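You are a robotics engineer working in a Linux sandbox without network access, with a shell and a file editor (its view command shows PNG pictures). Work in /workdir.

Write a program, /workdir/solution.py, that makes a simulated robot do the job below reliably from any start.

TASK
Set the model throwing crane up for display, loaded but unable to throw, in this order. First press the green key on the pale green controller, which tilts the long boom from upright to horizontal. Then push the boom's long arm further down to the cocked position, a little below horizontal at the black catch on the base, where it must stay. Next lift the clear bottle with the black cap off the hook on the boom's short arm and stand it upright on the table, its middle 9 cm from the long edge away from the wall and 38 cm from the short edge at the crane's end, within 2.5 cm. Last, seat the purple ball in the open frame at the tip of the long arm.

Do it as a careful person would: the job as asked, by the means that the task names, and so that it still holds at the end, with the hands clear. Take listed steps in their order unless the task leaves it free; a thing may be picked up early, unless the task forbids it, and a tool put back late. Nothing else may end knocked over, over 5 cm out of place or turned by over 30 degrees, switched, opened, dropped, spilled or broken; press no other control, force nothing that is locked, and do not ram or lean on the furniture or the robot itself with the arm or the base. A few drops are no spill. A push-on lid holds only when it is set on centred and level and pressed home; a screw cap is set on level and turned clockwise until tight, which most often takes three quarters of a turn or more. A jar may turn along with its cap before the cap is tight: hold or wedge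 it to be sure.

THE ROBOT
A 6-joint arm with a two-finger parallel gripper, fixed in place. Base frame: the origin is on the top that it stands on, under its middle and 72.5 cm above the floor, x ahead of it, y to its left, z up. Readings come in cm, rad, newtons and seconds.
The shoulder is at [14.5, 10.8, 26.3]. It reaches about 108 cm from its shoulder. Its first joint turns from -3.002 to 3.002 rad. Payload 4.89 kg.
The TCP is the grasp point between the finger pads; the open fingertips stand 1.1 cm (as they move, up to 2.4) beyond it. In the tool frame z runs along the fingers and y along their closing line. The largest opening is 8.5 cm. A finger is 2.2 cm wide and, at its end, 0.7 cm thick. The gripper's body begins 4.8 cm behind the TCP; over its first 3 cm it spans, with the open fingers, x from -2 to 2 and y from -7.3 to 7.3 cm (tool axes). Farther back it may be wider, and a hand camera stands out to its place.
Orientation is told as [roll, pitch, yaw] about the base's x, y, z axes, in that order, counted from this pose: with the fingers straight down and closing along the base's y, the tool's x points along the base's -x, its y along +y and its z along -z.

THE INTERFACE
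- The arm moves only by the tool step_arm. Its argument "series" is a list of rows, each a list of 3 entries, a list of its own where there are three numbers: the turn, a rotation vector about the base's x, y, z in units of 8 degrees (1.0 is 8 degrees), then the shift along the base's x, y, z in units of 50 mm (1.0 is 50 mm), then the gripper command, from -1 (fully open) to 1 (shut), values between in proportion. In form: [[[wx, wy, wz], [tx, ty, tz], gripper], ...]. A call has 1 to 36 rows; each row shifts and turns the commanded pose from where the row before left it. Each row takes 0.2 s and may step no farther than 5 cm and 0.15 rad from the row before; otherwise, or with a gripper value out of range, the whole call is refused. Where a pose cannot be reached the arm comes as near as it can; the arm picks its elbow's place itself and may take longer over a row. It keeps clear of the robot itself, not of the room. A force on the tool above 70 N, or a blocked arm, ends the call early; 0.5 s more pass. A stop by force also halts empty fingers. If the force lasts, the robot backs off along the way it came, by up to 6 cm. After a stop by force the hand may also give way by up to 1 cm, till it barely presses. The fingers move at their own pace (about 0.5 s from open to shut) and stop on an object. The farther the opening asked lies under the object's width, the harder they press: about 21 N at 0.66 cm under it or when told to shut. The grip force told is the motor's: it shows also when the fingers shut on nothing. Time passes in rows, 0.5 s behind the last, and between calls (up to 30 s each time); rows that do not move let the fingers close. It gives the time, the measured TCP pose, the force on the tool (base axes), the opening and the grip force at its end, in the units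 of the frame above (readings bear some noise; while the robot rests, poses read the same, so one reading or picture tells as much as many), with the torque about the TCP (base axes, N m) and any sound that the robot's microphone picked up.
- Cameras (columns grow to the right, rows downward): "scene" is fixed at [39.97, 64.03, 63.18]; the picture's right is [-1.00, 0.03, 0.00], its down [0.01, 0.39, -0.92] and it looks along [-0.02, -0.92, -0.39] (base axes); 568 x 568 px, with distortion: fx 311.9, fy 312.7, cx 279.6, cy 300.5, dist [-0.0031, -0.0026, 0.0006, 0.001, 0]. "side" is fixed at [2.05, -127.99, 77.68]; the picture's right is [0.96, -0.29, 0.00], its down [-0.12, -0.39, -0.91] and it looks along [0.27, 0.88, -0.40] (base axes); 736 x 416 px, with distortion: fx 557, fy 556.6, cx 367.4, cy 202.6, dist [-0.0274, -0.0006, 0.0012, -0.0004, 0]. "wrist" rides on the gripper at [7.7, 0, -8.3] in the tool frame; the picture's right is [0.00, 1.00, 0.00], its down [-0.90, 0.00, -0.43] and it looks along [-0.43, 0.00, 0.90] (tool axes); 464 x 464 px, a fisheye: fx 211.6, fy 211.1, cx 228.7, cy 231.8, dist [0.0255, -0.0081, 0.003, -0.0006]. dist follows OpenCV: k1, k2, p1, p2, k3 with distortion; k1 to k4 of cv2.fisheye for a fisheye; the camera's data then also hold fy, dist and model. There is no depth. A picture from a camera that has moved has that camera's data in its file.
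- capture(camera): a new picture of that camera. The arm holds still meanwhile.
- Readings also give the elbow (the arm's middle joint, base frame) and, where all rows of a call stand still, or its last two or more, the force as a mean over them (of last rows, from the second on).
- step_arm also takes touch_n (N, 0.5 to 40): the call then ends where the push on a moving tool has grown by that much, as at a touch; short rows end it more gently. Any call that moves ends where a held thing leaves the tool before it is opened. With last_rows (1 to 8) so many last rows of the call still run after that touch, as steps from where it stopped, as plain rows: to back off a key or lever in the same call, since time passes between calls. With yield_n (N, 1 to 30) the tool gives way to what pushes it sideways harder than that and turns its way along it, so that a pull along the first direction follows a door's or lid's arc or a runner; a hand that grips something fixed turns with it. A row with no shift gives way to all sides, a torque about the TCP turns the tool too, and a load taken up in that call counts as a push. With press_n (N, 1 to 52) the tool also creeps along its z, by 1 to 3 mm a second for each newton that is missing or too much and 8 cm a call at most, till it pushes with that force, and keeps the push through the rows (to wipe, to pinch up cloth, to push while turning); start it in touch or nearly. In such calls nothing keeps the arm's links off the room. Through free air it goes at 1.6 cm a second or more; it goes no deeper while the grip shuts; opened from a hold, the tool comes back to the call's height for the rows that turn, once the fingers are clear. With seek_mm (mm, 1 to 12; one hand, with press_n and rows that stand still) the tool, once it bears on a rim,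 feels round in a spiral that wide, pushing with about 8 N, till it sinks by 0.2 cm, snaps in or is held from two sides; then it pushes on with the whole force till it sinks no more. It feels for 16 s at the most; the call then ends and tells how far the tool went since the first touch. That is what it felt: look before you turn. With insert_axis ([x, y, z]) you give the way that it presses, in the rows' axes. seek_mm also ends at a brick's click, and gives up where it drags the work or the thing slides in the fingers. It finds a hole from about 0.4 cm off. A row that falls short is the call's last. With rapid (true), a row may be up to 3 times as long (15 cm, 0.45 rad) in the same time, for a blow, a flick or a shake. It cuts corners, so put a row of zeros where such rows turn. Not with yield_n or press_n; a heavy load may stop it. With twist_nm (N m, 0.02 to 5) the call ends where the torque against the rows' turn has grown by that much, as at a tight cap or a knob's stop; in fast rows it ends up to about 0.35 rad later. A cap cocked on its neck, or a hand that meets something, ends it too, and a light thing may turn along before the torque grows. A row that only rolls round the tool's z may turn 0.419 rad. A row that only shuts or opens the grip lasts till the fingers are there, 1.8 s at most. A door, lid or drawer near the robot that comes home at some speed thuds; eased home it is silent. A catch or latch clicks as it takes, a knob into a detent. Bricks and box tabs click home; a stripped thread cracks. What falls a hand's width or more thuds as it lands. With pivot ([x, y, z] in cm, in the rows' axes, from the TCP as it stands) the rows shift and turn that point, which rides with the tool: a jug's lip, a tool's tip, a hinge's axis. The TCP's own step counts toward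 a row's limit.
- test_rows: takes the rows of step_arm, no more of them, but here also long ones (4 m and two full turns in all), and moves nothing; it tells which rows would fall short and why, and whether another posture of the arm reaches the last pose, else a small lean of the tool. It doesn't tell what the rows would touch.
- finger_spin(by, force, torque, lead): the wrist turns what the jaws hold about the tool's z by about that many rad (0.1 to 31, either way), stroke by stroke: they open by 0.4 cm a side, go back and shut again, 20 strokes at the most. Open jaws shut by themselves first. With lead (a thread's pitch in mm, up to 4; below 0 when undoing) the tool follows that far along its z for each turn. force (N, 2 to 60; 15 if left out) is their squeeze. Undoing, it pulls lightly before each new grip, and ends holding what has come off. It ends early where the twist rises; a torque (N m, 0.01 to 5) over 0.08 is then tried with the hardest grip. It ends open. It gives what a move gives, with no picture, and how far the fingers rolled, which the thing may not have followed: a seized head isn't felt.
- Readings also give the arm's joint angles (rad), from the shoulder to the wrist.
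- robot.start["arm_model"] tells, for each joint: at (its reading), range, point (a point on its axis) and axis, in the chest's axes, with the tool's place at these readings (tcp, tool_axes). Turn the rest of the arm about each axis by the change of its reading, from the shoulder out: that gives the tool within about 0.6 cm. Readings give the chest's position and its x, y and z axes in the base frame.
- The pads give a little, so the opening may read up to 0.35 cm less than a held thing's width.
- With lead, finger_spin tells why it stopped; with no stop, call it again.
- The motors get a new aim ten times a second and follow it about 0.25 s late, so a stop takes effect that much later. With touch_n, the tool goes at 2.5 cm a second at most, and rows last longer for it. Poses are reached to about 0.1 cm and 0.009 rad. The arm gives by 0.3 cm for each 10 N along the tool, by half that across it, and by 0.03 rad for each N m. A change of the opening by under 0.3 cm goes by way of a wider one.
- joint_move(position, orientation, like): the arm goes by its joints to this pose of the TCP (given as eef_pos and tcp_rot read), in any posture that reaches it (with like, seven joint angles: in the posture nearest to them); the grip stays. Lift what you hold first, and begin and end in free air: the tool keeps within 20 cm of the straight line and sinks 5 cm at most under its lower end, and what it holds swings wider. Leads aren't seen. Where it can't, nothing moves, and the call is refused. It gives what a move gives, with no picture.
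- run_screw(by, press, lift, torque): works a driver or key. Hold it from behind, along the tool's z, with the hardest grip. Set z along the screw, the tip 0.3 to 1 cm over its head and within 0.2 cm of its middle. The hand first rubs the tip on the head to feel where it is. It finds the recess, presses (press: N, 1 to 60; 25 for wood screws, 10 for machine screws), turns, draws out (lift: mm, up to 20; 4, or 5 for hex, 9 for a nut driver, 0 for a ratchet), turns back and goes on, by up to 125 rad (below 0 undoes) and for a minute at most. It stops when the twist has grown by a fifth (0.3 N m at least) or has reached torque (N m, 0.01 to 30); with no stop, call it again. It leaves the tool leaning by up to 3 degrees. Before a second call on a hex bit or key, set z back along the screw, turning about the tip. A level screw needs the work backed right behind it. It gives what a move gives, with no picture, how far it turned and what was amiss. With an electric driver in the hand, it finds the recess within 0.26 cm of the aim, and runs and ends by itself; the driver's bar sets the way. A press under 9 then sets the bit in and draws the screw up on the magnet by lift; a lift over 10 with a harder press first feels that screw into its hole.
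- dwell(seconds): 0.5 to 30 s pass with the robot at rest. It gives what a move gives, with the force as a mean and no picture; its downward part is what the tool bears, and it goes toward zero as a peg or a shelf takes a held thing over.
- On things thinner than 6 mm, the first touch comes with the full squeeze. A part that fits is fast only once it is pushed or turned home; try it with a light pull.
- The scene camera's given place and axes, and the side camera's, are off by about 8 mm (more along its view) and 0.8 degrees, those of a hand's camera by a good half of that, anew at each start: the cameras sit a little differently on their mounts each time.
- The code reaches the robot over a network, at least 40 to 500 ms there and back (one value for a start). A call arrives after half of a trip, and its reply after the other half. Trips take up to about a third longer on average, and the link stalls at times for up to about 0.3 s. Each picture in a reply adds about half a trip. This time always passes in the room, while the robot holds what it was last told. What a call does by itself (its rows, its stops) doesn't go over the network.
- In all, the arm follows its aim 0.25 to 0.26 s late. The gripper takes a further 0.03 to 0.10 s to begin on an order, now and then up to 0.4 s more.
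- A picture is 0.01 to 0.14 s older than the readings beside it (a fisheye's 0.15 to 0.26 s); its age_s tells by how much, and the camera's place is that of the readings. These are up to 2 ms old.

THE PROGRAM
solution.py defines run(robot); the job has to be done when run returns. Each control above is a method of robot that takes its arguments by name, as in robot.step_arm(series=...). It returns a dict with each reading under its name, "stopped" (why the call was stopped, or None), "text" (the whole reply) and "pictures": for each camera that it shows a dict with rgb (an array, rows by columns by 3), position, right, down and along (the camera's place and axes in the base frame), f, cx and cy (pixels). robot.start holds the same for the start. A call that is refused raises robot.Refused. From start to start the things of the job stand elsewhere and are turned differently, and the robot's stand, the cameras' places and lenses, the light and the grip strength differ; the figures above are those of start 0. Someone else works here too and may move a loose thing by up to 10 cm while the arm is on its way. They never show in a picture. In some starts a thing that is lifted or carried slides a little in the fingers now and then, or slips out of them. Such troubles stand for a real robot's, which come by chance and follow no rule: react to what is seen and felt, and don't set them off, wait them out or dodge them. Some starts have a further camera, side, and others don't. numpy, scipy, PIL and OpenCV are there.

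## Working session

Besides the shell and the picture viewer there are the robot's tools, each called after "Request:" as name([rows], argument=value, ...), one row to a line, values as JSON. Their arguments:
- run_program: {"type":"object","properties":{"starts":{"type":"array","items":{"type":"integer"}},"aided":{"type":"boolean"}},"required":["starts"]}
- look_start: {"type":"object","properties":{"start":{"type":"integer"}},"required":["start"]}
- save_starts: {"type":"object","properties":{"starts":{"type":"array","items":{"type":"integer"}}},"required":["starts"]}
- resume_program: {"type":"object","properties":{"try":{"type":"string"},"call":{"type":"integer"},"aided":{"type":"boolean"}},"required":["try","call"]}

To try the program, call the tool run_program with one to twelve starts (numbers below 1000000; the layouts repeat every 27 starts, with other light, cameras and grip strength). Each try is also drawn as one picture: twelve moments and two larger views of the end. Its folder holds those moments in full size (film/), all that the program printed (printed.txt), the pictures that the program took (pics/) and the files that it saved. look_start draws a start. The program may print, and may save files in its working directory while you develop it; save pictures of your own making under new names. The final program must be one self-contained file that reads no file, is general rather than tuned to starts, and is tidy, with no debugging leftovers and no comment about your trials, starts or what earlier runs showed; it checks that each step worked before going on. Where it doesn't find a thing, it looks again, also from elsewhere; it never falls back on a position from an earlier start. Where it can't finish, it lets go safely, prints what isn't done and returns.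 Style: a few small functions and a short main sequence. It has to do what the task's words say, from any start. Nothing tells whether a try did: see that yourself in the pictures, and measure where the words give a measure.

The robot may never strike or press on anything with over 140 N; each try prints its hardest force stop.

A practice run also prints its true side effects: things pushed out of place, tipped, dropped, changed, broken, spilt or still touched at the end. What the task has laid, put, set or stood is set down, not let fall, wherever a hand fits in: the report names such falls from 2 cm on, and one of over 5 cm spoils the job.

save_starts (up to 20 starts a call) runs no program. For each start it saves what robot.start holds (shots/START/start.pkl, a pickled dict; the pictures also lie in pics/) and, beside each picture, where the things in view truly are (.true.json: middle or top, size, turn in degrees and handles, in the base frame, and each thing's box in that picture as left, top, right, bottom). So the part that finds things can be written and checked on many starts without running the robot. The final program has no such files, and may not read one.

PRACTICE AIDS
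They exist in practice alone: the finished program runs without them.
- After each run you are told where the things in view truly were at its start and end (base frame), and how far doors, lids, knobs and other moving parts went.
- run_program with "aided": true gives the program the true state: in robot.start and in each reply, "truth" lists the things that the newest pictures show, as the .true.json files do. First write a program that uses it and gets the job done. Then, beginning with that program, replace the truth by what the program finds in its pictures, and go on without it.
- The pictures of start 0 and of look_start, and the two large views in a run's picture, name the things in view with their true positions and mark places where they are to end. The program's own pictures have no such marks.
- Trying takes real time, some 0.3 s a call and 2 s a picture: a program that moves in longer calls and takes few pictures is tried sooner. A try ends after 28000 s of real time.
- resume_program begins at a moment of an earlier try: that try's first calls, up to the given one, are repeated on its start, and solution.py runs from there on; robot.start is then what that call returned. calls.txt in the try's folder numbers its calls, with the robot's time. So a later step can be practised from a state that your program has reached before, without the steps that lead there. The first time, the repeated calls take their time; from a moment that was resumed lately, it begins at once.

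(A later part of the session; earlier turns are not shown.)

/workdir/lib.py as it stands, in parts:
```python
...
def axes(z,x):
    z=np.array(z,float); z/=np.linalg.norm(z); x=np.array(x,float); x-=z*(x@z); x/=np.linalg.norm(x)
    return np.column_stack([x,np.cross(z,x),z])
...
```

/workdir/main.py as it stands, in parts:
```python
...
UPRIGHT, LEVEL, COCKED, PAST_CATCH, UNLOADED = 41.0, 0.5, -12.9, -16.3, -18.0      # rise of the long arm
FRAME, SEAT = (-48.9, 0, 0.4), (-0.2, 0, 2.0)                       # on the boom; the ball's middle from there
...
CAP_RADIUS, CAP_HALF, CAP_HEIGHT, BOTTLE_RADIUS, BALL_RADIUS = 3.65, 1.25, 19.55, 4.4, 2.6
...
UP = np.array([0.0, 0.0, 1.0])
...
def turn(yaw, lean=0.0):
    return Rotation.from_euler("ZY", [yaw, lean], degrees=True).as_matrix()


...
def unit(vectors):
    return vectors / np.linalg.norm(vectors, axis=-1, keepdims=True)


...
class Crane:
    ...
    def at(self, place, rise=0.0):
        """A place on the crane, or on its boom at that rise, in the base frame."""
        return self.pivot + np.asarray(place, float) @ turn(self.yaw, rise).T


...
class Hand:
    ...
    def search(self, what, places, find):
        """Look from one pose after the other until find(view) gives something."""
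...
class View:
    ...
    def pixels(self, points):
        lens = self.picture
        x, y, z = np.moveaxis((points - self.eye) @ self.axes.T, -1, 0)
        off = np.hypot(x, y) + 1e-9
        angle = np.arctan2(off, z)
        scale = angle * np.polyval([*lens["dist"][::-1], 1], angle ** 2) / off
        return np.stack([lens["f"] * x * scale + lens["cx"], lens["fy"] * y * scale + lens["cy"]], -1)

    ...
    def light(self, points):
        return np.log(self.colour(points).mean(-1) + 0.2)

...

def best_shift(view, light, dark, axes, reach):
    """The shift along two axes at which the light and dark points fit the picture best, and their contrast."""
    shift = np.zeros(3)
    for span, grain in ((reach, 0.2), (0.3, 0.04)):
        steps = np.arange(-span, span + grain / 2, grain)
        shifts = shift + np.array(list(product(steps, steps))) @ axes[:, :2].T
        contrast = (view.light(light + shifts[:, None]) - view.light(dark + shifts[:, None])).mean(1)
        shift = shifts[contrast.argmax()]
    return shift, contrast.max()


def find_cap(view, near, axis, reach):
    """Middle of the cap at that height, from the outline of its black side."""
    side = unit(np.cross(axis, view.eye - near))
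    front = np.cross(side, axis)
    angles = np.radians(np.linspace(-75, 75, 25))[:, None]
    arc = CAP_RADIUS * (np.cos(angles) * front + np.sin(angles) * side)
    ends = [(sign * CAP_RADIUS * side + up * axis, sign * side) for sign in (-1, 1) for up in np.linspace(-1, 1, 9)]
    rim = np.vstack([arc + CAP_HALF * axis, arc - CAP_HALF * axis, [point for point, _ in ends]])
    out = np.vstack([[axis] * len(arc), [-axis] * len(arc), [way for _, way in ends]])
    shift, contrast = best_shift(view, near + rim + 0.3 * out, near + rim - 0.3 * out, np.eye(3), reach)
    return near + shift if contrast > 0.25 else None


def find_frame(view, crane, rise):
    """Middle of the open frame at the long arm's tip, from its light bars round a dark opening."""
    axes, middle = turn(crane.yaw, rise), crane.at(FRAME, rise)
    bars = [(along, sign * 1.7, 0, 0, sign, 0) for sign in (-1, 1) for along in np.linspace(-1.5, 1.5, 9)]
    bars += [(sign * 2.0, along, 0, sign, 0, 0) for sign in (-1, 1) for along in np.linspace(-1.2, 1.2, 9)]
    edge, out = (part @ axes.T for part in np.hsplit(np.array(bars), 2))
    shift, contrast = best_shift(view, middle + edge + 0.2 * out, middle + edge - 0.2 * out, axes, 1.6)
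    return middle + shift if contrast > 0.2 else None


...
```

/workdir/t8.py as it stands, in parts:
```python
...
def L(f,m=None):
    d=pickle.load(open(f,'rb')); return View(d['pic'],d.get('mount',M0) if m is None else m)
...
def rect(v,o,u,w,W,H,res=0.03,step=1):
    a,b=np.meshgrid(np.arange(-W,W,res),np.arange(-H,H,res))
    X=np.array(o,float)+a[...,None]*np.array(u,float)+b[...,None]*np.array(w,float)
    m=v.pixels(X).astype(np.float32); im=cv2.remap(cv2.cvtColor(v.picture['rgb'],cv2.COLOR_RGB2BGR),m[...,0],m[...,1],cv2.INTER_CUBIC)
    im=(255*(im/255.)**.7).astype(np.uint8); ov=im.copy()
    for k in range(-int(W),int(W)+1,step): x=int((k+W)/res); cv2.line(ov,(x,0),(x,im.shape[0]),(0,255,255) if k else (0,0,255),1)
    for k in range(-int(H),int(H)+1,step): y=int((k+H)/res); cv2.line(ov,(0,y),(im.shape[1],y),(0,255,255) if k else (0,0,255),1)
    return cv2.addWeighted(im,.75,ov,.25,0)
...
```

```bash
cd /workdir && cat dbg.py dev.sh t18.py t15.py t8.py st.py; ls runs
```

```text
# ---- development logging (not part of the final program)
import pickle as _pk, time as _tm
_LOG=open('log.txt','w',buffering=1)
def _p(*a): print(*a,file=_LOG)
def _fmt(v):
    if isinstance(v,Crane): return 'Crane(%s, %.2f)'%(np.round(v.pivot,2),v.yaw)
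    if isinstance(v,(tuple,list)): return '('+', '.join(_fmt(x) for x in v)+')'
    if isinstance(v,np.ndarray): return str(np.round(v,2).tolist())
    if isinstance(v,(float,np.floating)): return '%.2f'%v
    return str(v)
def _wrap(name):
    f=globals()[name]
    def g(*a,**k):
        r=f(*a,**k); _p('  %s -> %s'%(name,_fmt(r))); return r
    globals()[name]=g
for _n in ('find_controller','find_keys','fit_mount','find_crane','find_rise','best_shift','find_cap','find_frame','find_edge','find_ball','find_goal','lower_ball','unhook_bottle','pick_ball','set_down'):
    if _n in globals(): _wrap(_n)
class _Rob:
    def __init__(s,r): s.r=r; s.start=r.start; s.Refused=r.Refused; s.n=0
    def __getattr__(s,name):
        def call(**k):
            r=getattr(s.r,name)(**k); s.n+=1
            if name=='capture':
                _p(s.n,'capture')
                for t in r.get('truth',[]):
                    if t['name']=='drinking bottle' or (t['name']=='plastic ball' and t['centre'][0]>5): _p('     TRUE',t['name'],t['centre'],t.get('tilt'))
            elif 'eef_pos' in r:
                _p(s.n,name,len(k.get('series',[])),k.get('touch_n',''),'t',r['time'],r['eef_pos'],np.round(np.degrees(r['tcp_rot'])).astype(int).tolist(),'F',r['ft_force'],'w',r['grip_width'],'STOP '+r['stopped'][11:].replace('the force on the tool changed by as much as was asked','touch').split('; the commanded')[0] if r['stopped'] else '',[l[:160] for l in r['text'].split('\n') if 'heard' in l or 'out of reach' in l] or '')
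            else: _p(s.n,name,r['text'][:300])
            return r
        return call
_look=Hand.look
def _look2(self):
    v=_look(self); _pk.dump(dict(pic=v.picture,mount=self.mount),open('v%03d.pkl'%self.robot.n,'wb')); return v
Hand.look=_look2
_run=run
def run(robot): _run(_Rob(robot))
#!/bin/bash
cat /workdir/main.py /workdir/dbg.py "$@" > /workdir/solution.py
from t8 import *
v=L('runs/019_start13/v073.pkl')
im=cv2.resize(cv2.cvtColor(v.picture['rgb'],cv2.COLOR_RGB2BGR),None,fx=3,fy=3,interpolation=cv2.INTER_CUBIC)
for c,col in (((37.31,-14.76,19.55),(0,0,255)),((46.7,-6.5,19.55),(0,255,0))):
    for a in np.linspace(0,6.28,40):
        for h in (-1.25,1.25):
            p=v.pixels(np.array(c)+(3.65*np.cos(a),3.65*np.sin(a),h))*3+1; cv2.circle(im,tuple(np.round(p).astype(int)),1,col,-1)
cv2.imwrite('v/a.png',(255*(im[550:1100,300:950]/255.)**.75).astype(np.uint8))
# re-run the finders on all logged views and compare with what the log said
from t8 import *
import re,glob,ast
for r in sorted(glob.glob(sys.argv[1])):
    try: lines=open(r+'/log.txt').read().split('\n')
    except: continue
    n=None; out=[]
    for l in lines:
        m=re.match(r'(\d+) capture',l)
        if m: n=int(m.group(1))
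        if 'find_keys' in l:
            v=L('%s/v%03d.pkl'%(r,n)); old=ast.literal_eval(l.split('-> ')[1])
            if old is not None: near=old[0]
            k=find_keys(v,np.array(near if 'near' in dir() else [32,-12,4]))
            out.append('K:None' if k is None else 'K:new' if old is None else 'K%.2f'%np.abs(k-old).max())
        if 'find_ball' in l:
            v=L('%s/v%03d.pkl'%(r,n)); old=ast.literal_eval(l.split('-> ')[1])
            b=find_ball(v); b2=None if old is None else find_ball(v,old[2])
            out.append('B:None' if b is None or b2 is None else 'B%.2f(%.2f)'%(b[2]-old[2],apart(b2,old)))
    print(r,' '.join(out))
from main import *
import pickle,sys
def L(f,m=None):
    d=pickle.load(open(f,'rb')); return View(d['pic'],d.get('mount',M0) if m is None else m)
M0=np.array([-0.14, 0.1, 0.32, 0.28, -0.39, -0.05])
def rect(v,o,u,w,W,H,res=0.03,step=1):
    a,b=np.meshgrid(np.arange(-W,W,res),np.arange(-H,H,res))
    X=np.array(o,float)+a[...,None]*np.array(u,float)+b[...,None]*np.array(w,float)
    m=v.pixels(X).astype(np.float32); im=cv2.remap(cv2.cvtColor(v.picture['rgb'],cv2.COLOR_RGB2BGR),m[...,0],m[...,1],cv2.INTER_CUBIC)
    im=(255*(im/255.)**.7).astype(np.uint8); ov=im.copy()
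    for k in range(-int(W),int(W)+1,step): x=int((k+W)/res); cv2.line(ov,(x,0),(x,im.shape[0]),(0,255,255) if k else (0,0,255),1)
    for k in range(-int(H),int(H)+1,step): y=int((k+H)/res); cv2.line(ov,(0,y),(im.shape[1],y),(0,255,255) if k else (0,0,255),1)
    return cv2.addWeighted(im,.75,ov,.25,0)
if __name__=='__main__':
    A=turn(0,-18); o=[12.8,-29,3.4]
    ims=[rect(L(f),o,A[:,0],-A[:,1],8,5,0.025) for f in('runs/009_start0/v055.pkl','runs/008_start0/f1_wrist.pkl','runs/008_start0/f2_wrist.pkl','runs/008_start0/f0_wrist.pkl','runs/009_start0/v069.pkl','runs/009_start0/v085.pkl')]
    for f in('runs/009_start0/v055.pkl','runs/008_start0/f1_wrist.pkl','runs/008_start0/f2_wrist.pkl','runs/008_start0/f0_wrist.pkl','runs/009_start0/v085.pkl'): print(L(f).eye)
    cv2.imwrite('v/a.png',np.vstack([np.hstack(ims[i:i+2]) for i in (0,2,4)]))
# compact statistics of runs
import sys,glob,re,ast
for r in sorted(sum((glob.glob(a) for a in sys.argv[1:]),[])):
    L=open(r+'/log.txt').read().split('\n'); z=None; outs=[]; notes=[]; picked=False; mis=[]; con=[]
    for l in L:
        m=re.match(r'(\d+) step_arm \d+ \S* t \S+ (\[.*?\])',l)
        if m: z=ast.literal_eval(m.group(2))
        if 'pick_ball' in l: picked=True
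        if 'find_ball' in l and picked:
            b=ast.literal_eval(l.split('-> ')[1]); picked=False
            outs.append(None if b is None else (round(z[2]-b[2],2),round(b[0]-z[0],2)))
        if '-> None' in l and 'find_' in l: notes.append(l.split()[0])
        if 'STOP' in l and 'touch' not in l.split('STOP')[1]: notes.append(l.split()[0]+':'+l.split('STOP')[1][:90])
        if 'out of reach' in l: notes.append(l.split()[0]+':reach')
        if 'thud' in l: notes.append(l.split()[0]+':thud')
        if 'fit_mount' in l: mis.append(l.split()[-1][:-1])
        if 'best_shift' in l: con.append(l.split()[-1][:-1])
    print(r[5:],'mis',*mis,'con',*con,'ball',*outs,'|',*notes,open(r+'/printed.txt').read().strip()[:200])
003_start0
004_start0
005_start0
006_start0
007_start0
008_start0
009_start0
010_start0
011_start0
012_start0
012_start11
012_start6
013_start1
013_start11
013_start2
013_start3
013_start4
013_start6
014_start1
014_start2
014_start3
014_start4
014_start5
014_start6
015_start10
015_start4
015_start5
015_start7
015_start8
015_start9
016_start7
017_start12
017_start13
017_start14
017_start15
017_start16
017_start17
017_start18
017_start19
017_start20
017_start21
017_start22
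017_start25
018_start15
019_start13
```

```bash
cd /workdir && cat > t19.py <<'EOF'
# compare cap scores on all logged cap views
from t8 import *
import re,glob,ast
def cases(pat):
    for r in sorted(glob.glob(pat)):
        try: lines=open(r+'/log.txt').read().split('\n')
        except: continue
        n=None; yaw=0
        for l in lines:
            m=re.match(r'(\d+) capture',l)
            if m: n=int(m.group(1))
            m=re.search(r'find_crane -> Crane\(.*\], (\S+)\)',l)
            if m: yaw=float(m.group(1))
            if 'find_cap' in l:
                old=ast.literal_eval(l.split('-> ')[1])
                if old is not None: yield r,n,np.array(old),yaw
def pts(view,near,axis):
    side = unit(np.cross(axis, view.eye - near))
    front = np.cross(side, axis)
    angles = np.radians(np.linspace(-75, 75, 25))[:, None]
    arc = CAP_RADIUS * (np.cos(angles) * front + np.sin(angles) * side)
    ends = [(sign * CAP_RADIUS * side + up * axis, sign * side) for sign in (-1, 1) for up in np.linspace(-1, 1, 9)]
    rim = np.vstack([arc + CAP_HALF * axis, arc - CAP_HALF * axis, [point for point, _ in ends]])
    out = np.vstack([[axis] * len(arc), [-axis] * len(arc), [way for _, way in ends]])
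    return near + rim + 0.3 * out, near + rim - 0.3 * out
if __name__=='__main__':
  for r,n,old,yaw in cases('runs/01[4-9]_*'):
    try: v=L('%s/v%03d.pkl'%(r,n))
    except: continue
    standing=abs(old[2]-19.55)<0.01
    axis=UP if standing else turn(yaw,17)[:,2]
    true=old if not(r.endswith('019_start13') and n==73) else np.array([46.8,-6.4,19.55])
    li,da=pts(v,true,axis)
    steps=np.arange(-12,12.01,0.2)
    sh=np.array(list(product(steps,steps,[0])))
    D=v.light(li+sh[:,None])-v.light(da+sh[:,None]); dk=v.light(da+sh[:,None])
    near=np.hypot(*sh[:,:2].T)<0.5; far=np.hypot(*sh[:,:2].T)>2
    out=[]
    for name,S in (('mean',D.mean(1)),('m-s/2',D.mean(1)-0.5*D.std(1)),('med',np.median(D,1)),('m-dk',D.mean(1)-dk.std(1)),('clip',np.minimum(D,0.3).mean(1)),('dark',-dk.mean(1))):
        out.append('%s %.2f/%.2f'%(name,S[near].max(),S[far].max()))
    print(r[5:],n,'S' if standing else 'H',*out)
EOF
python t19.py
```

```text
014_start1 40 H mean 0.45/0.28 m-s/2 0.27/0.04 med 0.52/0.21 m-dk 0.05/0.02 clip 0.21/0.10 dark 0.40/0.47
014_start1 52 S mean 0.34/0.25 m-s/2 0.13/0.05 med 0.39/0.19 m-dk -0.08/0.06 clip 0.15/0.11 dark 0.29/0.52
014_start2 40 H mean 0.46/0.30 m-s/2 0.25/0.08 med 0.57/0.27 m-dk 0.02/0.03 clip 0.19/0.12 dark 0.46/0.44
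014_start2 52 S mean 0.34/0.28 m-s/2 0.09/0.07 med 0.44/0.18 m-dk -0.12/0.06 clip 0.11/0.13 dark 0.31/0.53
014_start3 40 H mean 0.42/0.31 m-s/2 0.19/0.07 med 0.46/0.19 m-dk -0.00/0.03 clip 0.18/0.12 dark 0.39/0.31
014_start3 52 S mean 0.31/0.27 m-s/2 0.08/0.06 med 0.40/0.24 m-dk -0.10/0.07 clip 0.12/0.13 dark 0.26/0.42
014_start5 50 H mean 0.38/0.26 m-s/2 0.18/0.06 med 0.39/0.17 m-dk -0.01/0.03 clip 0.18/0.12 dark 0.41/0.44
014_start5 62 S mean 0.32/0.23 m-s/2 0.16/0.06 med 0.33/0.23 m-dk -0.08/0.07 clip 0.17/0.11 dark 0.29/0.46
014_start6 40 H mean 0.48/0.37 m-s/2 0.24/0.10 med 0.54/0.24 m-dk -0.01/0.04 clip 0.18/0.13 dark 0.41/0.29
014_start6 52 S mean 0.40/0.28 m-s/2 0.17/0.06 med 0.46/0.22 m-dk -0.07/0.07 clip 0.15/0.11 dark 0.28/0.46
015_start10 42 H mean 0.54/0.41 m-s/2 0.30/0.08 med 0.71/0.34 m-dk 0.04/0.03 clip 0.19/0.10 dark 0.52/0.41
015_start10 54 S mean 0.39/0.34 m-s/2 0.11/0.08 med 0.53/0.28 m-dk -0.09/0.07 clip 0.11/0.13 dark 0.36/0.53
015_start4 42 H mean 0.43/0.26 m-s/2 0.20/0.07 med 0.55/0.19 m-dk -0.02/0.04 clip 0.18/0.12 dark 0.38/0.32
015_start4 54 S mean 0.37/0.23 m-s/2 0.14/0.06 med 0.45/0.19 m-dk -0.07/0.08 clip 0.15/0.13 dark 0.25/0.39
015_start5 42 H mean 0.38/0.27 m-s/2 0.18/0.07 med 0.40/0.18 m-dk -0.02/0.03 clip 0.19/0.12 dark 0.40/0.47
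015_start5 54 S mean 0.32/0.24 m-s/2 0.15/0.07 med 0.36/0.22 m-dk -0.08/0.06 clip 0.17/0.13 dark 0.28/0.51
015_start7 42 H mean 0.51/0.36 m-s/2 0.27/0.10 med 0.64/0.25 m-dk 0.01/0.04 clip 0.19/0.13 dark 0.47/0.54
015_start7 51 H mean 0.45/0.40 m-s/2 0.16/0.11 med 0.49/0.25 m-dk -0.04/0.03 clip 0.15/0.12 dark 0.49/0.45
015_start7 63 S mean 0.52/0.32 m-s/2 0.25/0.07 med 0.54/0.30 m-dk -0.02/0.05 clip 0.18/0.13 dark 0.36/0.60
015_start7 73 S mean 0.46/0.28 m-s/2 0.23/0.06 med 0.59/0.23 m-dk -0.04/0.08 clip 0.16/0.12 dark 0.35/0.58
015_start8 42 H mean 0.47/0.38 m-s/2 0.23/0.08 med 0.55/0.24 m-dk 0.01/0.04 clip 0.17/0.11 dark 0.45/0.37
015_start8 54 S mean 0.38/0.28 m-s/2 0.14/0.05 med 0.51/0.22 m-dk -0.07/0.08 clip 0.13/0.11 dark 0.38/0.54
015_start9 42 H mean 0.43/0.28 m-s/2 0.21/0.09 med 0.48/0.20 m-dk -0.01/0.03 clip 0.18/0.13 dark 0.41/0.42
015_start9 54 S mean 0.38/0.26 m-s/2 0.21/0.06 med 0.40/0.21 m-dk -0.05/0.07 clip 0.19/0.13 dark 0.30/0.46
017_start12 42 H mean 0.43/0.28 m-s/2 0.20/0.05 med 0.51/0.16 m-dk -0.01/0.03 clip 0.18/0.10 dark 0.45/0.49
017_start12 54 S mean 0.34/0.25 m-s/2 0.14/0.08 med 0.38/0.18 m-dk -0.07/0.07 clip 0.15/0.12 dark 0.33/0.56
017_start13 42 H mean 0.45/0.31 m-s/2 0.18/0.06 med 0.50/0.22 m-dk -0.05/0.03 clip 0.16/0.13 dark 0.48/0.36
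017_start13 54 S mean 0.42/0.27 m-s/2 0.20/0.06 med 0.44/0.24 m-dk -0.07/0.08 clip 0.16/0.13 dark 0.31/0.45
017_start14 42 H mean 0.52/0.44 m-s/2 0.24/0.11 med 0.68/0.33 m-dk 0.00/0.04 clip 0.16/0.12 dark 0.51/0.35
017_start14 54 S mean 0.46/0.36 m-s/2 0.19/0.10 med 0.50/0.31 m-dk -0.07/0.08 clip 0.15/0.15 dark 0.34/0.53
017_start15 42 H mean 0.42/0.32 m-s/2 0.21/0.10 med 0.44/0.20 m-dk -0.03/0.04 clip 0.18/0.13 dark 0.37/0.28
017_start15 54 S mean 0.35/0.28 m-s/2 0.14/0.05 med 0.41/0.22 m-dk -0.10/0.07 clip 0.14/0.12 dark 0.26/0.40
017_start16 42 H mean 0.48/0.34 m-s/2 0.24/0.06 med 0.55/0.22 m-dk 0.02/0.03 clip 0.18/0.10 dark 0.50/0.55
017_start16 54 S mean 0.38/0.29 m-s/2 0.15/0.07 med 0.52/0.24 m-dk -0.04/0.07 clip 0.14/0.11 dark 0.40/0.60
017_start17 42 H mean 0.48/0.37 m-s/2 0.23/0.10 med 0.60/0.31 m-dk 0.02/0.04 clip 0.17/0.12 dark 0.48/0.35
017_start17 54 S mean 0.41/0.32 m-s/2 0.15/0.04 med 0.53/0.20 m-dk -0.07/0.07 clip 0.13/0.11 dark 0.40/0.55
017_start18 42 H mean 0.52/0.37 m-s/2 0.28/0.08 med 0.66/0.22 m-dk 0.03/0.03 clip 0.19/0.10 dark 0.49/0.51
017_start18 54 S mean 0.44/0.31 m-s/2 0.19/0.08 med 0.59/0.26 m-dk -0.07/0.08 clip 0.15/0.13 dark 0.35/0.57
017_start19 42 H mean 0.44/0.33 m-s/2 0.19/0.07 med 0.55/0.22 m-dk -0.02/0.03 clip 0.16/0.12 dark 0.44/0.34
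017_start19 54 S mean 0.39/0.31 m-s/2 0.20/0.09 med 0.51/0.28 m-dk -0.05/0.08 clip 0.17/0.14 dark 0.28/0.45
017_start20 42 H mean 0.41/0.32 m-s/2 0.17/0.05 med 0.52/0.22 m-dk 0.00/0.02 clip 0.16/0.10 dark 0.41/0.42
017_start20 54 S mean 0.38/0.26 m-s/2 0.17/0.05 med 0.47/0.21 m-dk -0.04/0.07 clip 0.17/0.12 dark 0.29/0.44
017_start21 42 H mean 0.45/0.34 m-s/2 0.19/0.10 med 0.48/0.23 m-dk -0.02/0.03 clip 0.16/0.13 dark 0.43/0.33
017_start21 54 S mean 0.40/0.30 m-s/2 0.18/0.09 med 0.49/0.21 m-dk -0.08/0.08 clip 0.16/0.13 dark 0.31/0.48
017_start22 42 H mean 0.50/0.35 m-s/2 0.25/0.11 med 0.62/0.27 m-dk 0.00/0.03 clip 0.18/0.13 dark 0.48/0.39
017_start22 54 S mean 0.42/0.28 m-s/2 0.12/0.06 med 0.51/0.23 m-dk -0.12/0.08 clip 0.11/0.13 dark 0.31/0.46
017_start25 42 H mean 0.47/0.34 m-s/2 0.25/0.11 med 0.62/0.26 m-dk 0.01/0.03 clip 0.20/0.14 dark 0.44/0.41
017_start25 54 S mean 0.37/0.29 m-s/2 0.15/0.07 med 0.45/0.18 m-dk -0.07/0.07 clip 0.14/0.11 dark 0.34/0.55
019_start13 60 H mean 0.46/0.29 m-s/2 0.21/0.06 med 0.51/0.23 m-dk -0.02/0.03 clip 0.18/0.12 dark 0.45/0.31
019_start13 73 S mean 0.30/0.31 m-s/2 0.04/0.07 med 0.42/0.23 m-dk -0.17/0.01 clip 0.09/0.13 dark 0.27/0.50
019_start13 80 S mean 0.27/0.31 m-s/2 0.12/0.13 med 0.31/0.30 m-dk -0.17/0.00 clip 0.16/0.16 dark 0.07/0.53
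019_start13 82 S mean 0.31/0.29 m-s/2 0.07/0.07 med 0.43/0.26 m-dk -0.14/-0.00 clip 0.10/0.12 dark 0.26/0.51
019_start13 93 S mean 0.38/0.29 m-s/2 0.16/0.08 med 0.38/0.24 m-dk -0.09/0.06 clip 0.15/0.14 dark 0.29/0.45
```

```bash
cd /workdir && cat > t20.py <<'EOF'
from t19 import *
ims=[]
sel=[('019_start13',73),('019_start13',80),('019_start13',82),('019_start13',93),('014_start3',52),('015_start10',54),('017_start22',54),('017_start13',42),('015_start7',51)]
C={(r[5:],n):(o,y) for r,n,o,y in cases('runs/01[4-9]_*')}
for r,n in sel:
    old,yaw=C[r,n]
    if (r,n)==('019_start13',73): old=np.array([46.8,-6.4,19.55])
    v=L('runs/%s/v%03d.pkl'%(r,n)); axis=UP if abs(old[2]-19.55)<.01 else turn(yaw,17)[:,2]
    li,da=pts(v,old,axis); c=v.pixels(old)
    im=cv2.cvtColor(v.picture['rgb'],cv2.COLOR_RGB2BGR); im=(255*(im/255.)**.6).astype(np.uint8)
    k=2.6; M=np.array([[k,0,170-k*c[0]],[0,k,170-k*c[1]]])
    im=cv2.warpAffine(im,M,(340,340),flags=cv2.INTER_CUBIC)
    for P,col in ((li,(0,255,0)),(da,(0,0,255))):
        for p in v.pixels(P): cv2.circle(im,tuple(np.round(M@[*p,1]).astype(int)),1,col,-1)
    cv2.putText(im,'%s %d'%(r,n),(3,14),0,.5,(0,255,255)); ims.append(im); print(r,n,old,v.eye)
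cv2.imwrite('v/a.png',np.vstack([np.hstack(ims[i:i+3]) for i in (0,3,6)]))
EOF
python t20.py
```

```text
019_start13 73 [46.8  -6.4  19.55] [47.38928441 11.05311509 42.34281175]
019_start13 80 [46.61 -6.5  19.55] [37.86852978  2.3900147  42.18156329]
019_start13 82 [46.83 -6.36 19.55] [46.98143854 10.80459888 42.36126453]
019_start13 93 [47.22  1.22 19.55] [47.75086468 18.5435335  42.07121786]
014_start3 52 [47.72  0.9  19.55] [47.44795233 18.31786139 41.56010811]
015_start10 54 [46.95  1.22 19.55] [46.76653071 19.26644007 41.71014085]
017_start22 54 [52.14  1.09 19.55] [51.45829175 18.25559895 41.33941959]
017_start13 42 [ 82.36 -28.82  15.1 ] [ 84.03255551 -11.43116171  37.88435134]
015_start7 51 [ 83.34 -28.8   15.1 ] [ 83.26579828 -10.5319714   38.40976624]
```

View /workdir/v/a.png

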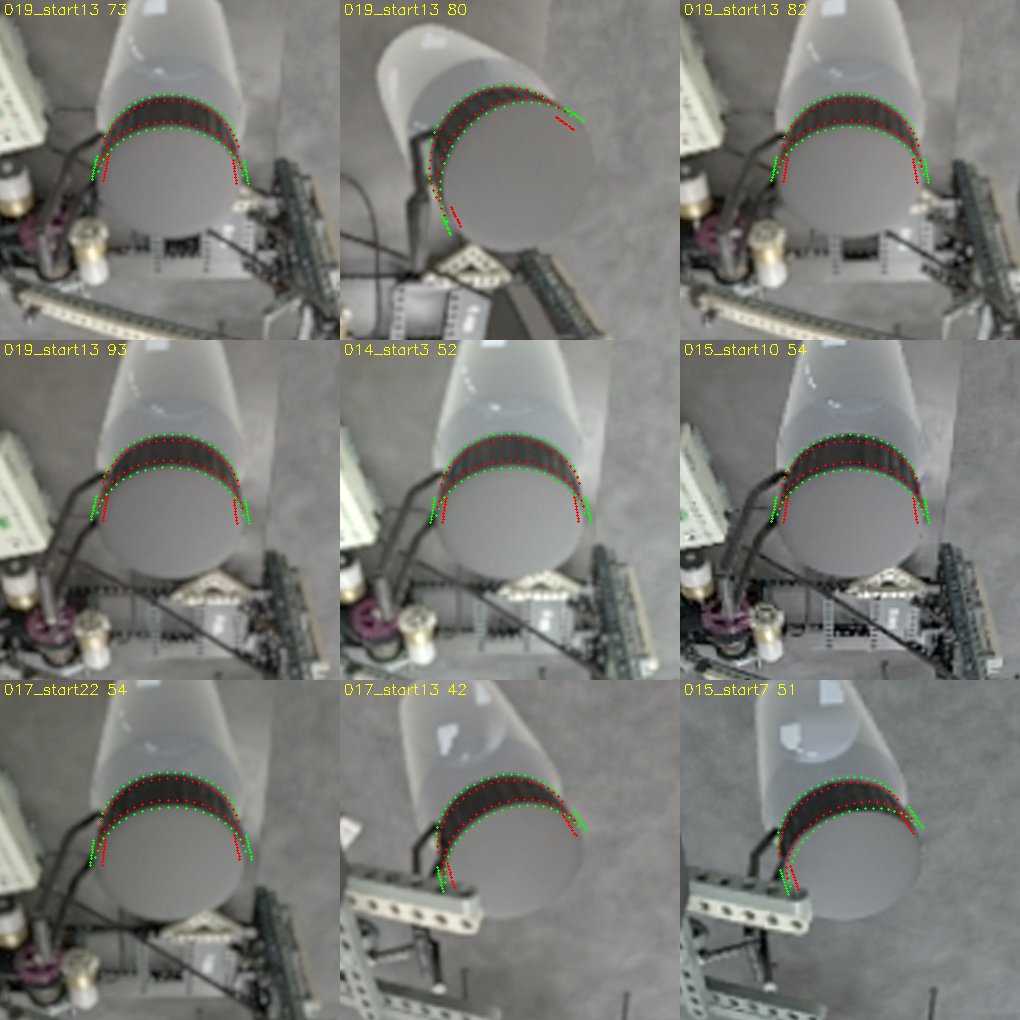

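```bash
cd /workdir && cat > t21.py <<'EOF'
from t19 import *
def pts2(view,near,axis,A):
    side = unit(np.cross(axis, view.eye - near))
    front = np.cross(side, axis)
    angles = np.radians(np.linspace(-A, A, 25))[:, None]
    arc = CAP_RADIUS * (np.cos(angles) * front + np.sin(angles) * side)
    rim = np.vstack([arc + CAP_HALF * axis, arc - CAP_HALF * axis])
    out = np.vstack([[axis] * len(arc), [-axis] * len(arc)])
    return near + rim + 0.4 * out, near + rim - 0.4 * out
R={}
for r,n,old,yaw in cases('runs/01[4-9]_*'):
    try: v=L('%s/v%03d.pkl'%(r,n))
    except: continue
    standing=abs(old[2]-19.55)<0.01
    axis=UP if standing else turn(yaw,17)[:,2]
    true=old if not(r.endswith('019_start13') and n==73) else np.array([46.8,-6.4,19.55])
    for A in (55,65,75):
        li,da=pts2(v,true,axis,A)
        steps=np.arange(-12,12.01,0.2)
        sh=np.array(list(product(steps,steps,[0])))
        D=v.light(li+sh[:,None])-v.light(da+sh[:,None])
        near=np.hypot(*sh[:,:2].T)<0.7; far=np.hypot(*sh[:,:2].T)>2
        for name,S in (('mean',D.mean(1)),('m-s/2',D.mean(1)-0.5*D.std(1)),('m-s',D.mean(1)-D.std(1)),('q',np.percentile(D,25,axis=1))):
            R.setdefault((A,name),[]).append((S[near].max(),S[far].max(),*sh[near][S[near].argmax()][:2],standing))
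for k,x in R.items():
    x=np.array(x); s=x[:,4]>0
    print(k,'true min %.2f med %.2f | false max %.2f med %.2f | min margin %.2f'%(x[:,0].min(),np.median(x[:,0]),x[:,1].max(),np.median(x[:,1]),(x[:,0]-x[:,1]).min()),'shift S',x[s,2:4].mean(0).round(2),x[s,2:4].std(0).round(2),'H',x[~s,2:4].mean(0).round(2),x[~s,2:4].std(0).round(2))
EOF
python t21.py
```

```text
(55, 'mean') true min 0.62 med 0.87 | false max 0.57 med 0.41 | min margin 0.20 shift S [-0. -0.] [0. 0.] H [-0.01 -0.01] [0.04 0.04]
(55, 'm-s/2') true min 0.52 med 0.76 | false max 0.27 med 0.14 | min margin 0.32 shift S [ 0.01 -0.  ] [0.04 0.  ] H [-0.01 -0.01] [0.04 0.04]
(55, 'm-s') true min 0.44 med 0.66 | false max 0.13 med 0.01 | min margin 0.42 shift S [ 0.01 -0.  ] [0.04 0.  ] H [-0.02 -0.01] [0.08 0.04]
(55, 'q') true min 0.51 med 0.80 | false max 0.26 med 0.11 | min margin 0.34 shift S [ 0.01 -0.  ] [0.04 0.  ] H [-0.01 -0.01] [0.04 0.04]
(65, 'mean') true min 0.53 med 0.78 | false max 0.54 med 0.37 | min margin 0.15 shift S [ 0.01 -0.  ] [0.04 0.  ] H [-0.01 -0.01] [0.04 0.04]
(65, 'm-s/2') true min 0.41 med 0.62 | false max 0.27 med 0.12 | min margin 0.23 shift S [ 0.01 -0.  ] [0.04 0.  ] H [-0.01 -0.01] [0.04 0.04]
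(65, 'm-s') true min 0.29 med 0.48 | false max 0.08 med -0.00 | min margin 0.29 shift S [ 0.01 -0.  ] [0.04 0.  ] H [-0.   -0.01] [0.   0.04]
(65, 'q') true min 0.45 med 0.65 | false max 0.25 med 0.06 | min margin 0.33 shift S [ 0.01 -0.01] [0.05 0.05] H [-0.02 -0.01] [0.08 0.04]
(75, 'mean') true min 0.48 med 0.70 | false max 0.49 med 0.35 | min margin 0.14 shift S [ 0.01 -0.  ] [0.04 0.  ] H [-0.01 -0.01] [0.04 0.04]
(75, 'm-s/2') true min 0.34 med 0.52 | false max 0.22 med 0.10 | min margin 0.22 shift S [ 0.01 -0.  ] [0.04 0.  ] H [-0.01 -0.01] [0.04 0.04]
(75, 'm-s') true min 0.21 med 0.34 | false max 0.05 med -0.01 | min margin 0.22 shift S [ 0.01 -0.01] [0.04 0.04] H [-0.   -0.02] [0.   0.05]
(75, 'q') true min 0.24 med 0.48 | false max 0.21 med 0.04 | min margin 0.12 shift S [ 0.01 -0.04] [0.04 0.08] H [-0.05 -0.02] [0.09 0.06]
```

```bash
cd /workdir && cp main.py main_v4.py && python - <<'EOF'
s=open('main.py').read()
a=s.index('def best_shift'); b=s.index('def find_frame')
s=s[:a]+'''def best_shift(view, light, dark, axes, reach):
    """The shift along two axes at which the pairs of light and dark points differ most and most evenly."""
    shift = np.zeros(3)
    for span, grain in ((reach, 0.2), (0.3, 0.04)):
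        steps = np.arange(-span, span + grain / 2, grain)
        shifts = shift + np.array(list(product(steps, steps))) @ axes[:, :2].T
        pairs = view.light(light + shifts[:, None]) - view.light(dark + shifts[:, None])
        contrast = pairs.mean(1) - pairs.std(1) / 2
        shift = shifts[contrast.argmax()]
    return shift, contrast.max()


def find_cap(view, near, axis, reach):
    """Middle of the cap at that height, from the two rims of its black side."""
    side = unit(np.cross(axis, view.eye - near))
    angles = np.radians(np.linspace(-55, 55, 25))[:, None]
    arc = near + CAP_RADIUS * (np.cos(angles) * np.cross(side, axis) + np.sin(angles) * side)
    light, dark = (np.vstack([arc + half * axis, arc - half * axis]) for half in (CAP_HALF + 0.4, CAP_HALF - 0.4))
    shift, contrast = best_shift(view, light, dark, np.eye(3), reach)
    return near + shift if contrast > 0.35 else None


'''+s[b:]
open('main.py','w').write(s)
EOF
cat > t22.py <<'EOF'
from t19 import *
import main, main_v4
bs=main.best_shift; last=[0]
def b2(*a):
    r=bs(*a); last[0]=r[1]; return r
main.best_shift=b2
for r in sorted(glob.glob('runs/01[4-9]_*')):
    try: lines=open(r+'/log.txt').read().split('\n')
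    except: continue
    cr=None;out=[]
    for l in lines:
        m=re.match(r'(\d+) capture',l)
        if m: n=int(m.group(1))
        m=re.search(r'find_crane -> Crane\(\[(.*)\], (\S+)\)',l)
        if m: cr=Crane(np.array(m.group(1).split(),float),float(m.group(2)))
        if cr is None: continue
        if 'find_frame' in l:
            v=L('%s/v%03d.pkl'%(r,n)); a=main.find_frame(v,cr,UNLOADED); b=main_v4.find_frame(v,cr,UNLOADED)
            out.append('F %s %.2f'%(None if a is None else (a-b).round(2)[:2],last[0]))
        if 'find_cap' in l:
            old=ast.literal_eval(l.split('-> ')[1])
            if old is None: continue
            old=np.array(old); v=L('%s/v%03d.pkl'%(r,n)); st=abs(old[2]-19.55)<.01
            a=main.find_cap(v,old+(1,1,0) if n!=73 else np.array([47.01,-6.34,19.55]),UP if st else turn(cr.yaw,17)[:,2],10 if st else 2.4)
            out.append('C %s %.2f'%(None if a is None else (a-old).round(2)[:2],last[0]))
    print(r[5:],*out)
EOF
python t22.py
```

```text
014_start1 C [0.06 0.06] 0.69 C [ 0.06 -0.02] 0.69 F [0.61 0.04] 0.49
014_start2 C [0.02 0.02] 0.73 C [ 0.06 -0.02] 0.74 F [0. 0.] 0.54
014_start3 C [0.02 0.02] 0.69 C [ 0.02 -0.02] 0.68 F [ 0.08 -0.  ] 0.43
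014_start4
014_start5 C [0.02 0.02] 0.65 C [ 0.02 -0.06] 0.62 F [ 0.04 -0.  ] 0.44
014_start6 C [-0.02 -0.06] 0.78 C [ 0.06 -0.02] 0.77 F [0.65 0.04] 0.45
015_start10 C [-0.02 -0.02] 0.87 C [0.06 0.02] 0.84 F [ 0.68 -0.04] 0.51
015_start4 C [0.02 0.02] 0.74 C [ 0.06 -0.02] 0.75 F [ 0.04 -0.04] 0.41
015_start5 C [0.02 0.02] 0.63 C [ 0.06 -0.02] 0.62 F [ 0.68 -0.  ] 0.44
015_start7 C [ 0.02 -0.02] 0.85 C [-0.14 -0.18] 0.71 C [ 0.06 -0.02] 0.96 C [ 0.06 -0.  ] 0.86 F [0. 0.] 0.51
015_start8 C [0.02 0.02] 0.80 C [ 0.02 -0.02] 0.76 F [0. 0.] 0.52
015_start9 C [0.06 0.02] 0.72 C [ 0.06 -0.02] 0.70 F [0.04 0.  ] 0.49
016_start7
017_start12 C [0.1  0.02] 0.72 C [ 0.06 -0.06] 0.70 F [-0.04 -0.04] 0.44
017_start13 C [0.02 0.02] 0.80 C [ 0.1  -0.06] 0.80 F [0.76 0.  ] 0.47
017_start14 C [0.06 0.02] 0.90 C [ 0.06 -0.02] 0.90 F [ 0.04 -0.  ] 0.56
017_start15 C [-0.02 -0.02] 0.71 C [ 0.06 -0.06] 0.74 F [ 0.8 -0. ] 0.40
017_start16 C [0.02 0.02] 0.81 C [ 0.06 -0.02] 0.76 F [ 0.72 -0.04] 0.54
017_start17 C [-0.02  0.02] 0.83 C [ 0.02 -0.06] 0.83 F [ 0.04 -0.  ] 0.54
017_start18 C [0.02 0.02] 0.83 C [ 0.02 -0.02] 0.84 F [-0.    0.04] 0.55
017_start19 C [0.06 0.02] 0.76 C [ 0.02 -0.02] 0.72 F [ 0.61 -0.  ] 0.53
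017_start20 C [0.06 0.02] 0.72 C [ 0.06 -0.02] 0.70 F [0. 0.] 0.59
017_start21 C [0.06 0.02] 0.76 C [0.06 0.02] 0.77 F [ 0.04 -0.  ] 0.50
017_start22 C [0.06 0.02] 0.82 C [-0.02 -0.06] 0.90 F [0.68 0.  ] 0.48
017_start25 C [ 0.02 -0.02] 0.75 C [ 0.06 -0.02] 0.76 F [0.08 0.  ] 0.47
018_start15
019_start13 C [0.02 0.02] 0.75 C [9.48 8.32] 0.73 C [0.14 0.06] 0.59 C [ 0.02 -0.02] 0.71 C [ 0.06 -0.06] 0.74 F [-0.11  0.  ] 0.47
```

```bash
cd /workdir && cat > t23.py <<'EOF'
from t19 import *
import main, main_v4
import matplotlib; 
F=[]
for r in sorted(glob.glob('runs/01[4-9]_*')):
    try: lines=open(r+'/log.txt').read().split('\n')
    except: continue
    cr=None
    for l in lines:
        m=re.match(r'(\d+) capture',l)
        if m: n=int(m.group(1))
        m=re.search(r'find_crane -> Crane\(\[(.*)\], (\S+)\)',l)
        if m: cr=Crane(np.array(m.group(1).split(),float),float(m.group(2)))
        if cr is not None and 'find_frame' in l: F.append((r,L('%s/v%03d.pkl'%(r,n)),cr))
EOF
sed -i 's/import matplotlib; //' t23.py
cat > t24.py <<'EOF'
from t23 import *
ims=[]
for r,v,cr in F:
    b=main_v4.find_frame(v,cr,UNLOADED); axes=turn(cr.yaw,UNLOADED)
    bars = [(along, sign * 1.7, 0, 0, sign, 0) for sign in (-1, 1) for along in np.linspace(-1.5, 1.5, 9)]
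    bars += [(sign * 2.0, along, 0, sign, 0, 0) for sign in (-1, 1) for along in np.linspace(-1.2, 1.2, 9)]
    edge, out = (part @ axes.T for part in np.hsplit(np.array(bars), 2))
    pr=[(v.light(b+d*axes[:,0]+edge+.2*out)-v.light(b+d*axes[:,0]+edge-.2*out)).mean() for d in np.arange(-.8,1.3,.2)]
    print(r[5:],((b-cr.at(FRAME,UNLOADED))@axes).round(2)[:2],np.round(pr,2))
    if len(ims)<6 and r[5:] in('014_start1','014_start2','017_start15','017_start13','017_start20','019_start13'):
        ims.append(rect(v,b,axes[:,0],-axes[:,1],5,4,0.025))
cv2.imwrite('v/a.png',np.vstack([np.hstack(ims[i:i+2]) for i in (0,2,4)]))
EOF
python t24.py
```

```text
014_start1 [-0.26  0.06] [0.18 0.36 0.45 0.65 0.75 0.47 0.51 0.69 0.63 0.42 0.24]
014_start2 [-0.3   0.14] [0.25 0.43 0.47 0.67 0.77 0.5  0.48 0.62 0.62 0.46 0.22]
014_start3 [-0.26 -0.18] [0.18 0.3  0.44 0.58 0.67 0.51 0.44 0.57 0.64 0.52 0.26]
014_start5 [-0.38 -0.18] [0.17 0.3  0.43 0.56 0.65 0.54 0.45 0.55 0.62 0.51 0.32]
014_start6 [-0.26 -0.02] [0.2  0.29 0.47 0.61 0.69 0.51 0.46 0.61 0.64 0.5  0.28]
015_start10 [-0.18  0.22] [0.22 0.37 0.51 0.64 0.76 0.48 0.49 0.69 0.71 0.53 0.2 ]
015_start4 [-0.26 -0.1 ] [0.18 0.28 0.4  0.55 0.63 0.52 0.44 0.5  0.58 0.55 0.36]
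015_start5 [-0.3  -0.18] [0.18 0.24 0.38 0.55 0.67 0.54 0.42 0.53 0.62 0.54 0.32]
015_start7 [-0.1  0.1] [0.28 0.46 0.53 0.71 0.75 0.46 0.52 0.7  0.67 0.48 0.22]
015_start8 [0.62 0.14] [0.74 0.67 0.45 0.6  0.75 0.59 0.37 0.23 0.31 0.42 0.5 ]
015_start9 [-0.22  0.06] [0.2  0.34 0.45 0.63 0.73 0.53 0.46 0.58 0.63 0.53 0.31]
017_start12 [-0.26 -0.14] [0.17 0.25 0.41 0.58 0.69 0.53 0.43 0.56 0.65 0.56 0.36]
017_start13 [-0.34  0.06] [0.21 0.25 0.42 0.56 0.66 0.57 0.43 0.54 0.66 0.58 0.31]
017_start14 [-0.14 -0.18] [0.21 0.41 0.54 0.73 0.8  0.44 0.59 0.76 0.69 0.49 0.25]
017_start15 [-0.26 -0.06] [0.18 0.24 0.38 0.53 0.61 0.49 0.4  0.48 0.57 0.54 0.34]
017_start16 [-0.3  -0.22] [0.21 0.36 0.51 0.69 0.78 0.54 0.5  0.65 0.75 0.64 0.35]
017_start17 [-0.18 -0.22] [0.2  0.34 0.49 0.69 0.8  0.53 0.5  0.67 0.71 0.54 0.21]
017_start18 [0.54 0.02] [0.71 0.72 0.46 0.56 0.76 0.66 0.4  0.21 0.25 0.44 0.5 ]
017_start19 [-0.14 -0.18] [0.21 0.37 0.48 0.62 0.72 0.51 0.49 0.7  0.66 0.43 0.22]
017_start20 [ 0.5  -0.02] [0.7  0.63 0.42 0.67 0.81 0.57 0.23 0.2  0.39 0.43 0.47]
017_start21 [-0.18 -0.14] [0.19 0.35 0.48 0.62 0.74 0.56 0.47 0.61 0.66 0.48 0.25]
017_start22 [-0.22  0.02] [0.2  0.25 0.46 0.59 0.71 0.57 0.45 0.59 0.69 0.58 0.31]
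017_start25 [-0.26 -0.06] [0.2  0.31 0.46 0.59 0.7  0.56 0.46 0.58 0.66 0.56 0.34]
019_start13 [-0.26 -0.02] [0.22 0.26 0.44 0.63 0.7  0.51 0.44 0.6  0.65 0.49 0.25]
```

View /workdir/v/a.png

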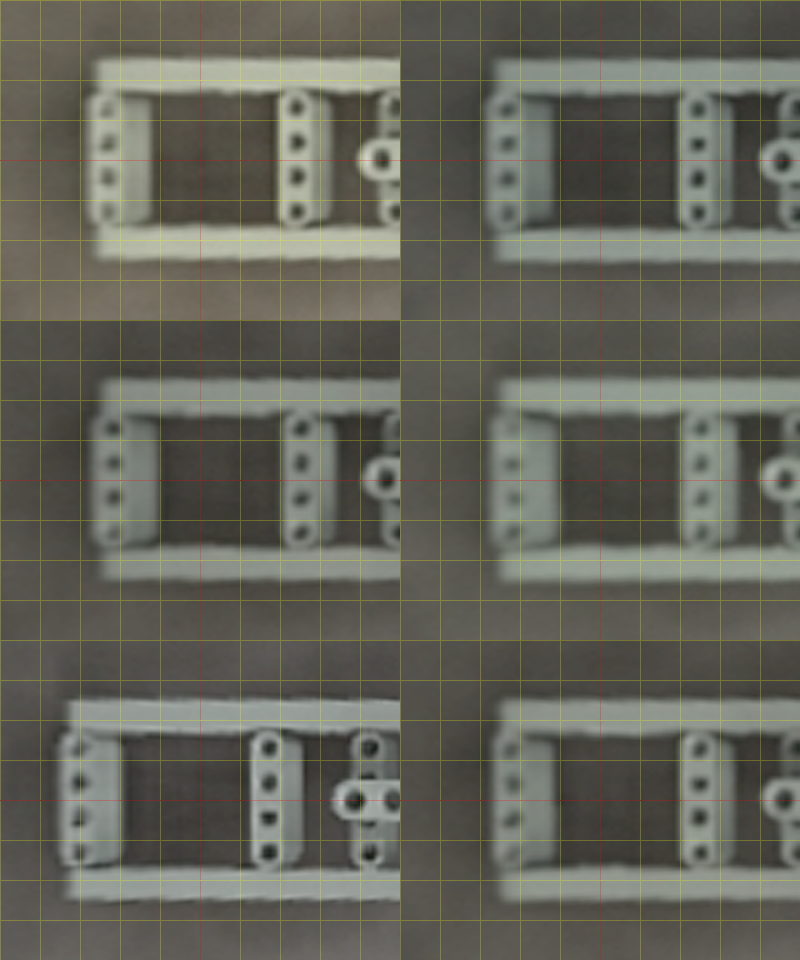

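```bash
cd /workdir && python - <<'EOF'
s=open('main.py').read()
s=s.replace('''    bars += [(sign * 2.0, along, 0, sign, 0, 0) for sign in (-1, 1) for along in np.linspace(-1.2, 1.2, 9)]
''','''    bars += [(sign * 2.0, along, up, sign, 0, 0)            # of the far bar, the inner wall shows too
             for sign, up in ((-1, -1.1), (1, 0)) for along in np.linspace(-1.2, 1.2, 9)]
''')
s=s.replace("return middle + shift if contrast > 0.2 else None","return middle + shift if contrast > 0.3 else None")
open('main.py','w').write(s)
EOF
cat > t25.py <<'EOF'
from t23 import *
bs=main.best_shift; last=[0,0]
def b2(view,light,dark,axes,reach):
    r=bs(view,light,dark,axes,reach); last[0]=r[1]
    pr=[]
    for d in np.arange(-1.2,1.3,.3):
        p=view.light(light+r[0]+d*axes[:,0])-view.light(dark+r[0]+d*axes[:,0]); pr.append(p.mean()-p.std()/2)
    last[1]=np.round(pr,2); return r
main.best_shift=b2
for r,v,cr in F:
    b=main.find_frame(v,cr,UNLOADED); o=main_v4.find_frame(v,cr,UNLOADED); axes=turn(cr.yaw,UNLOADED)
    print(r[5:],((b-cr.at(FRAME,UNLOADED))@axes).round(2)[:2],(b-o).round(2)[0],(b+axes@SEAT).round(2),last[1])
EOF
python t25.py
```

```text
014_start1 [-0.38  0.06] -0.11 [ 11.72 -29.07   5.09] [0.13 0.07 0.21 0.2  0.87 0.19 0.28 0.17 0.04]
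014_start2 [-0.38  0.14] -0.08 [ 11.76 -28.94   5.09] [0.11 0.16 0.24 0.28 0.88 0.15 0.27 0.14 0.01]
014_start3 [-0.26 -0.18] 0.0 [ 11.93 -28.91   5.13] [ 0.08  0.12  0.19  0.33  0.85  0.12  0.27  0.15 -0.03]
014_start5 [-0.38 -0.18] 0.0 [ 11.95 -29.02   5.09] [ 0.09  0.13  0.18  0.33  0.78  0.27  0.23  0.14 -0.  ]
014_start6 [-0.3  -0.02] -0.04 [ 11.97 -29.01   5.12] [0.12 0.1  0.21 0.31 0.85 0.2  0.29 0.15 0.  ]
015_start10 [-0.26  0.22] -0.08 [ 11.92 -28.99   5.13] [0.09 0.11 0.21 0.24 0.93 0.13 0.34 0.21 0.01]
015_start4 [-0.26 -0.14] -0.0 [ 11.86 -29.03   5.13] [0.06 0.12 0.18 0.34 0.77 0.24 0.2  0.14 0.03]
015_start5 [-0.26 -0.18] 0.04 [ 11.97 -29.02   5.13] [ 0.09  0.09  0.16  0.36  0.83  0.21  0.23  0.14 -0.04]
015_start7 [-0.22  0.1 ] -0.11 [ 11.95 -29.05   5.14] [0.12 0.14 0.25 0.29 0.95 0.15 0.31 0.2  0.01]
015_start8 [-0.18  0.14] -0.76 [ 11.9  -28.92   5.15] [0.13 0.13 0.22 0.28 0.91 0.23 0.29 0.17 0.07]
015_start9 [-0.26  0.06] -0.04 [ 11.99 -28.99   5.13] [0.08 0.11 0.19 0.31 0.87 0.28 0.23 0.15 0.01]
017_start12 [-0.26 -0.18] -0.0 [ 16.9  -29.1    5.13] [0.11 0.08 0.17 0.32 0.84 0.24 0.25 0.16 0.02]
017_start13 [-0.26  0.02] 0.08 [ 11.85 -29.09   5.13] [ 0.12  0.1   0.21  0.36  0.84  0.16  0.26  0.14 -0.11]
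017_start14 [-0.26 -0.14] -0.11 [ 11.98 -28.94   5.13] [ 0.15  0.13  0.24  0.24  0.95  0.05  0.34  0.2  -0.03]
017_start15 [-0.22 -0.06] 0.04 [ 16.95 -28.95   5.14] [ 0.08  0.11  0.16  0.4   0.73  0.19  0.23  0.16 -0.01]
017_start16 [-0.3  -0.26] -0.0 [ 11.92 -28.99   5.12] [0.1  0.16 0.24 0.35 0.99 0.09 0.32 0.19 0.01]
017_start17 [-0.26 -0.18] -0.08 [ 11.94 -29.08   5.13] [ 0.12  0.12  0.22  0.22  0.93  0.18  0.33  0.22 -0.04]
017_start18 [-0.22  0.02] -0.72 [ 16.86 -29.14   5.14] [0.13 0.09 0.22 0.21 0.91 0.18 0.29 0.21 0.1 ]
017_start19 [-0.18 -0.18] -0.04 [ 11.9  -28.96   5.15] [ 0.13  0.08  0.21  0.33  0.9   0.12  0.3   0.17 -0.07]
017_start20 [-0.3  -0.02] -0.76 [ 11.84 -28.98   5.12] [ 0.14  0.03  0.19  0.24  0.96  0.12  0.31  0.23 -0.11]
017_start21 [-0.22 -0.14] -0.04 [ 16.87 -29.01   5.14] [ 0.13  0.11  0.25  0.28  0.9   0.18  0.27  0.14 -0.02]
017_start22 [-0.22  0.02] 0.0 [ 16.82 -28.99   5.14] [ 0.11  0.08  0.2   0.3   0.9   0.25  0.26  0.18 -0.05]
017_start25 [-0.3  -0.06] -0.04 [ 12.01 -28.97   5.12] [0.08 0.14 0.2  0.29 0.86 0.22 0.28 0.17 0.06]
019_start13 [-0.26 -0.02] 0.0 [ 11.83 -29.     5.13] [ 0.14  0.1   0.19  0.33  0.88  0.14  0.26  0.14 -0.05]
```

```bash
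cd /workdir && sed -i 's/return middle + shift if contrast > 0.3 else None/return middle + shift if contrast > 0.45 else None/' main.py && ./dev.sh && python -c "import solution" && rm -f log.txt
```

```text
(no output)
```

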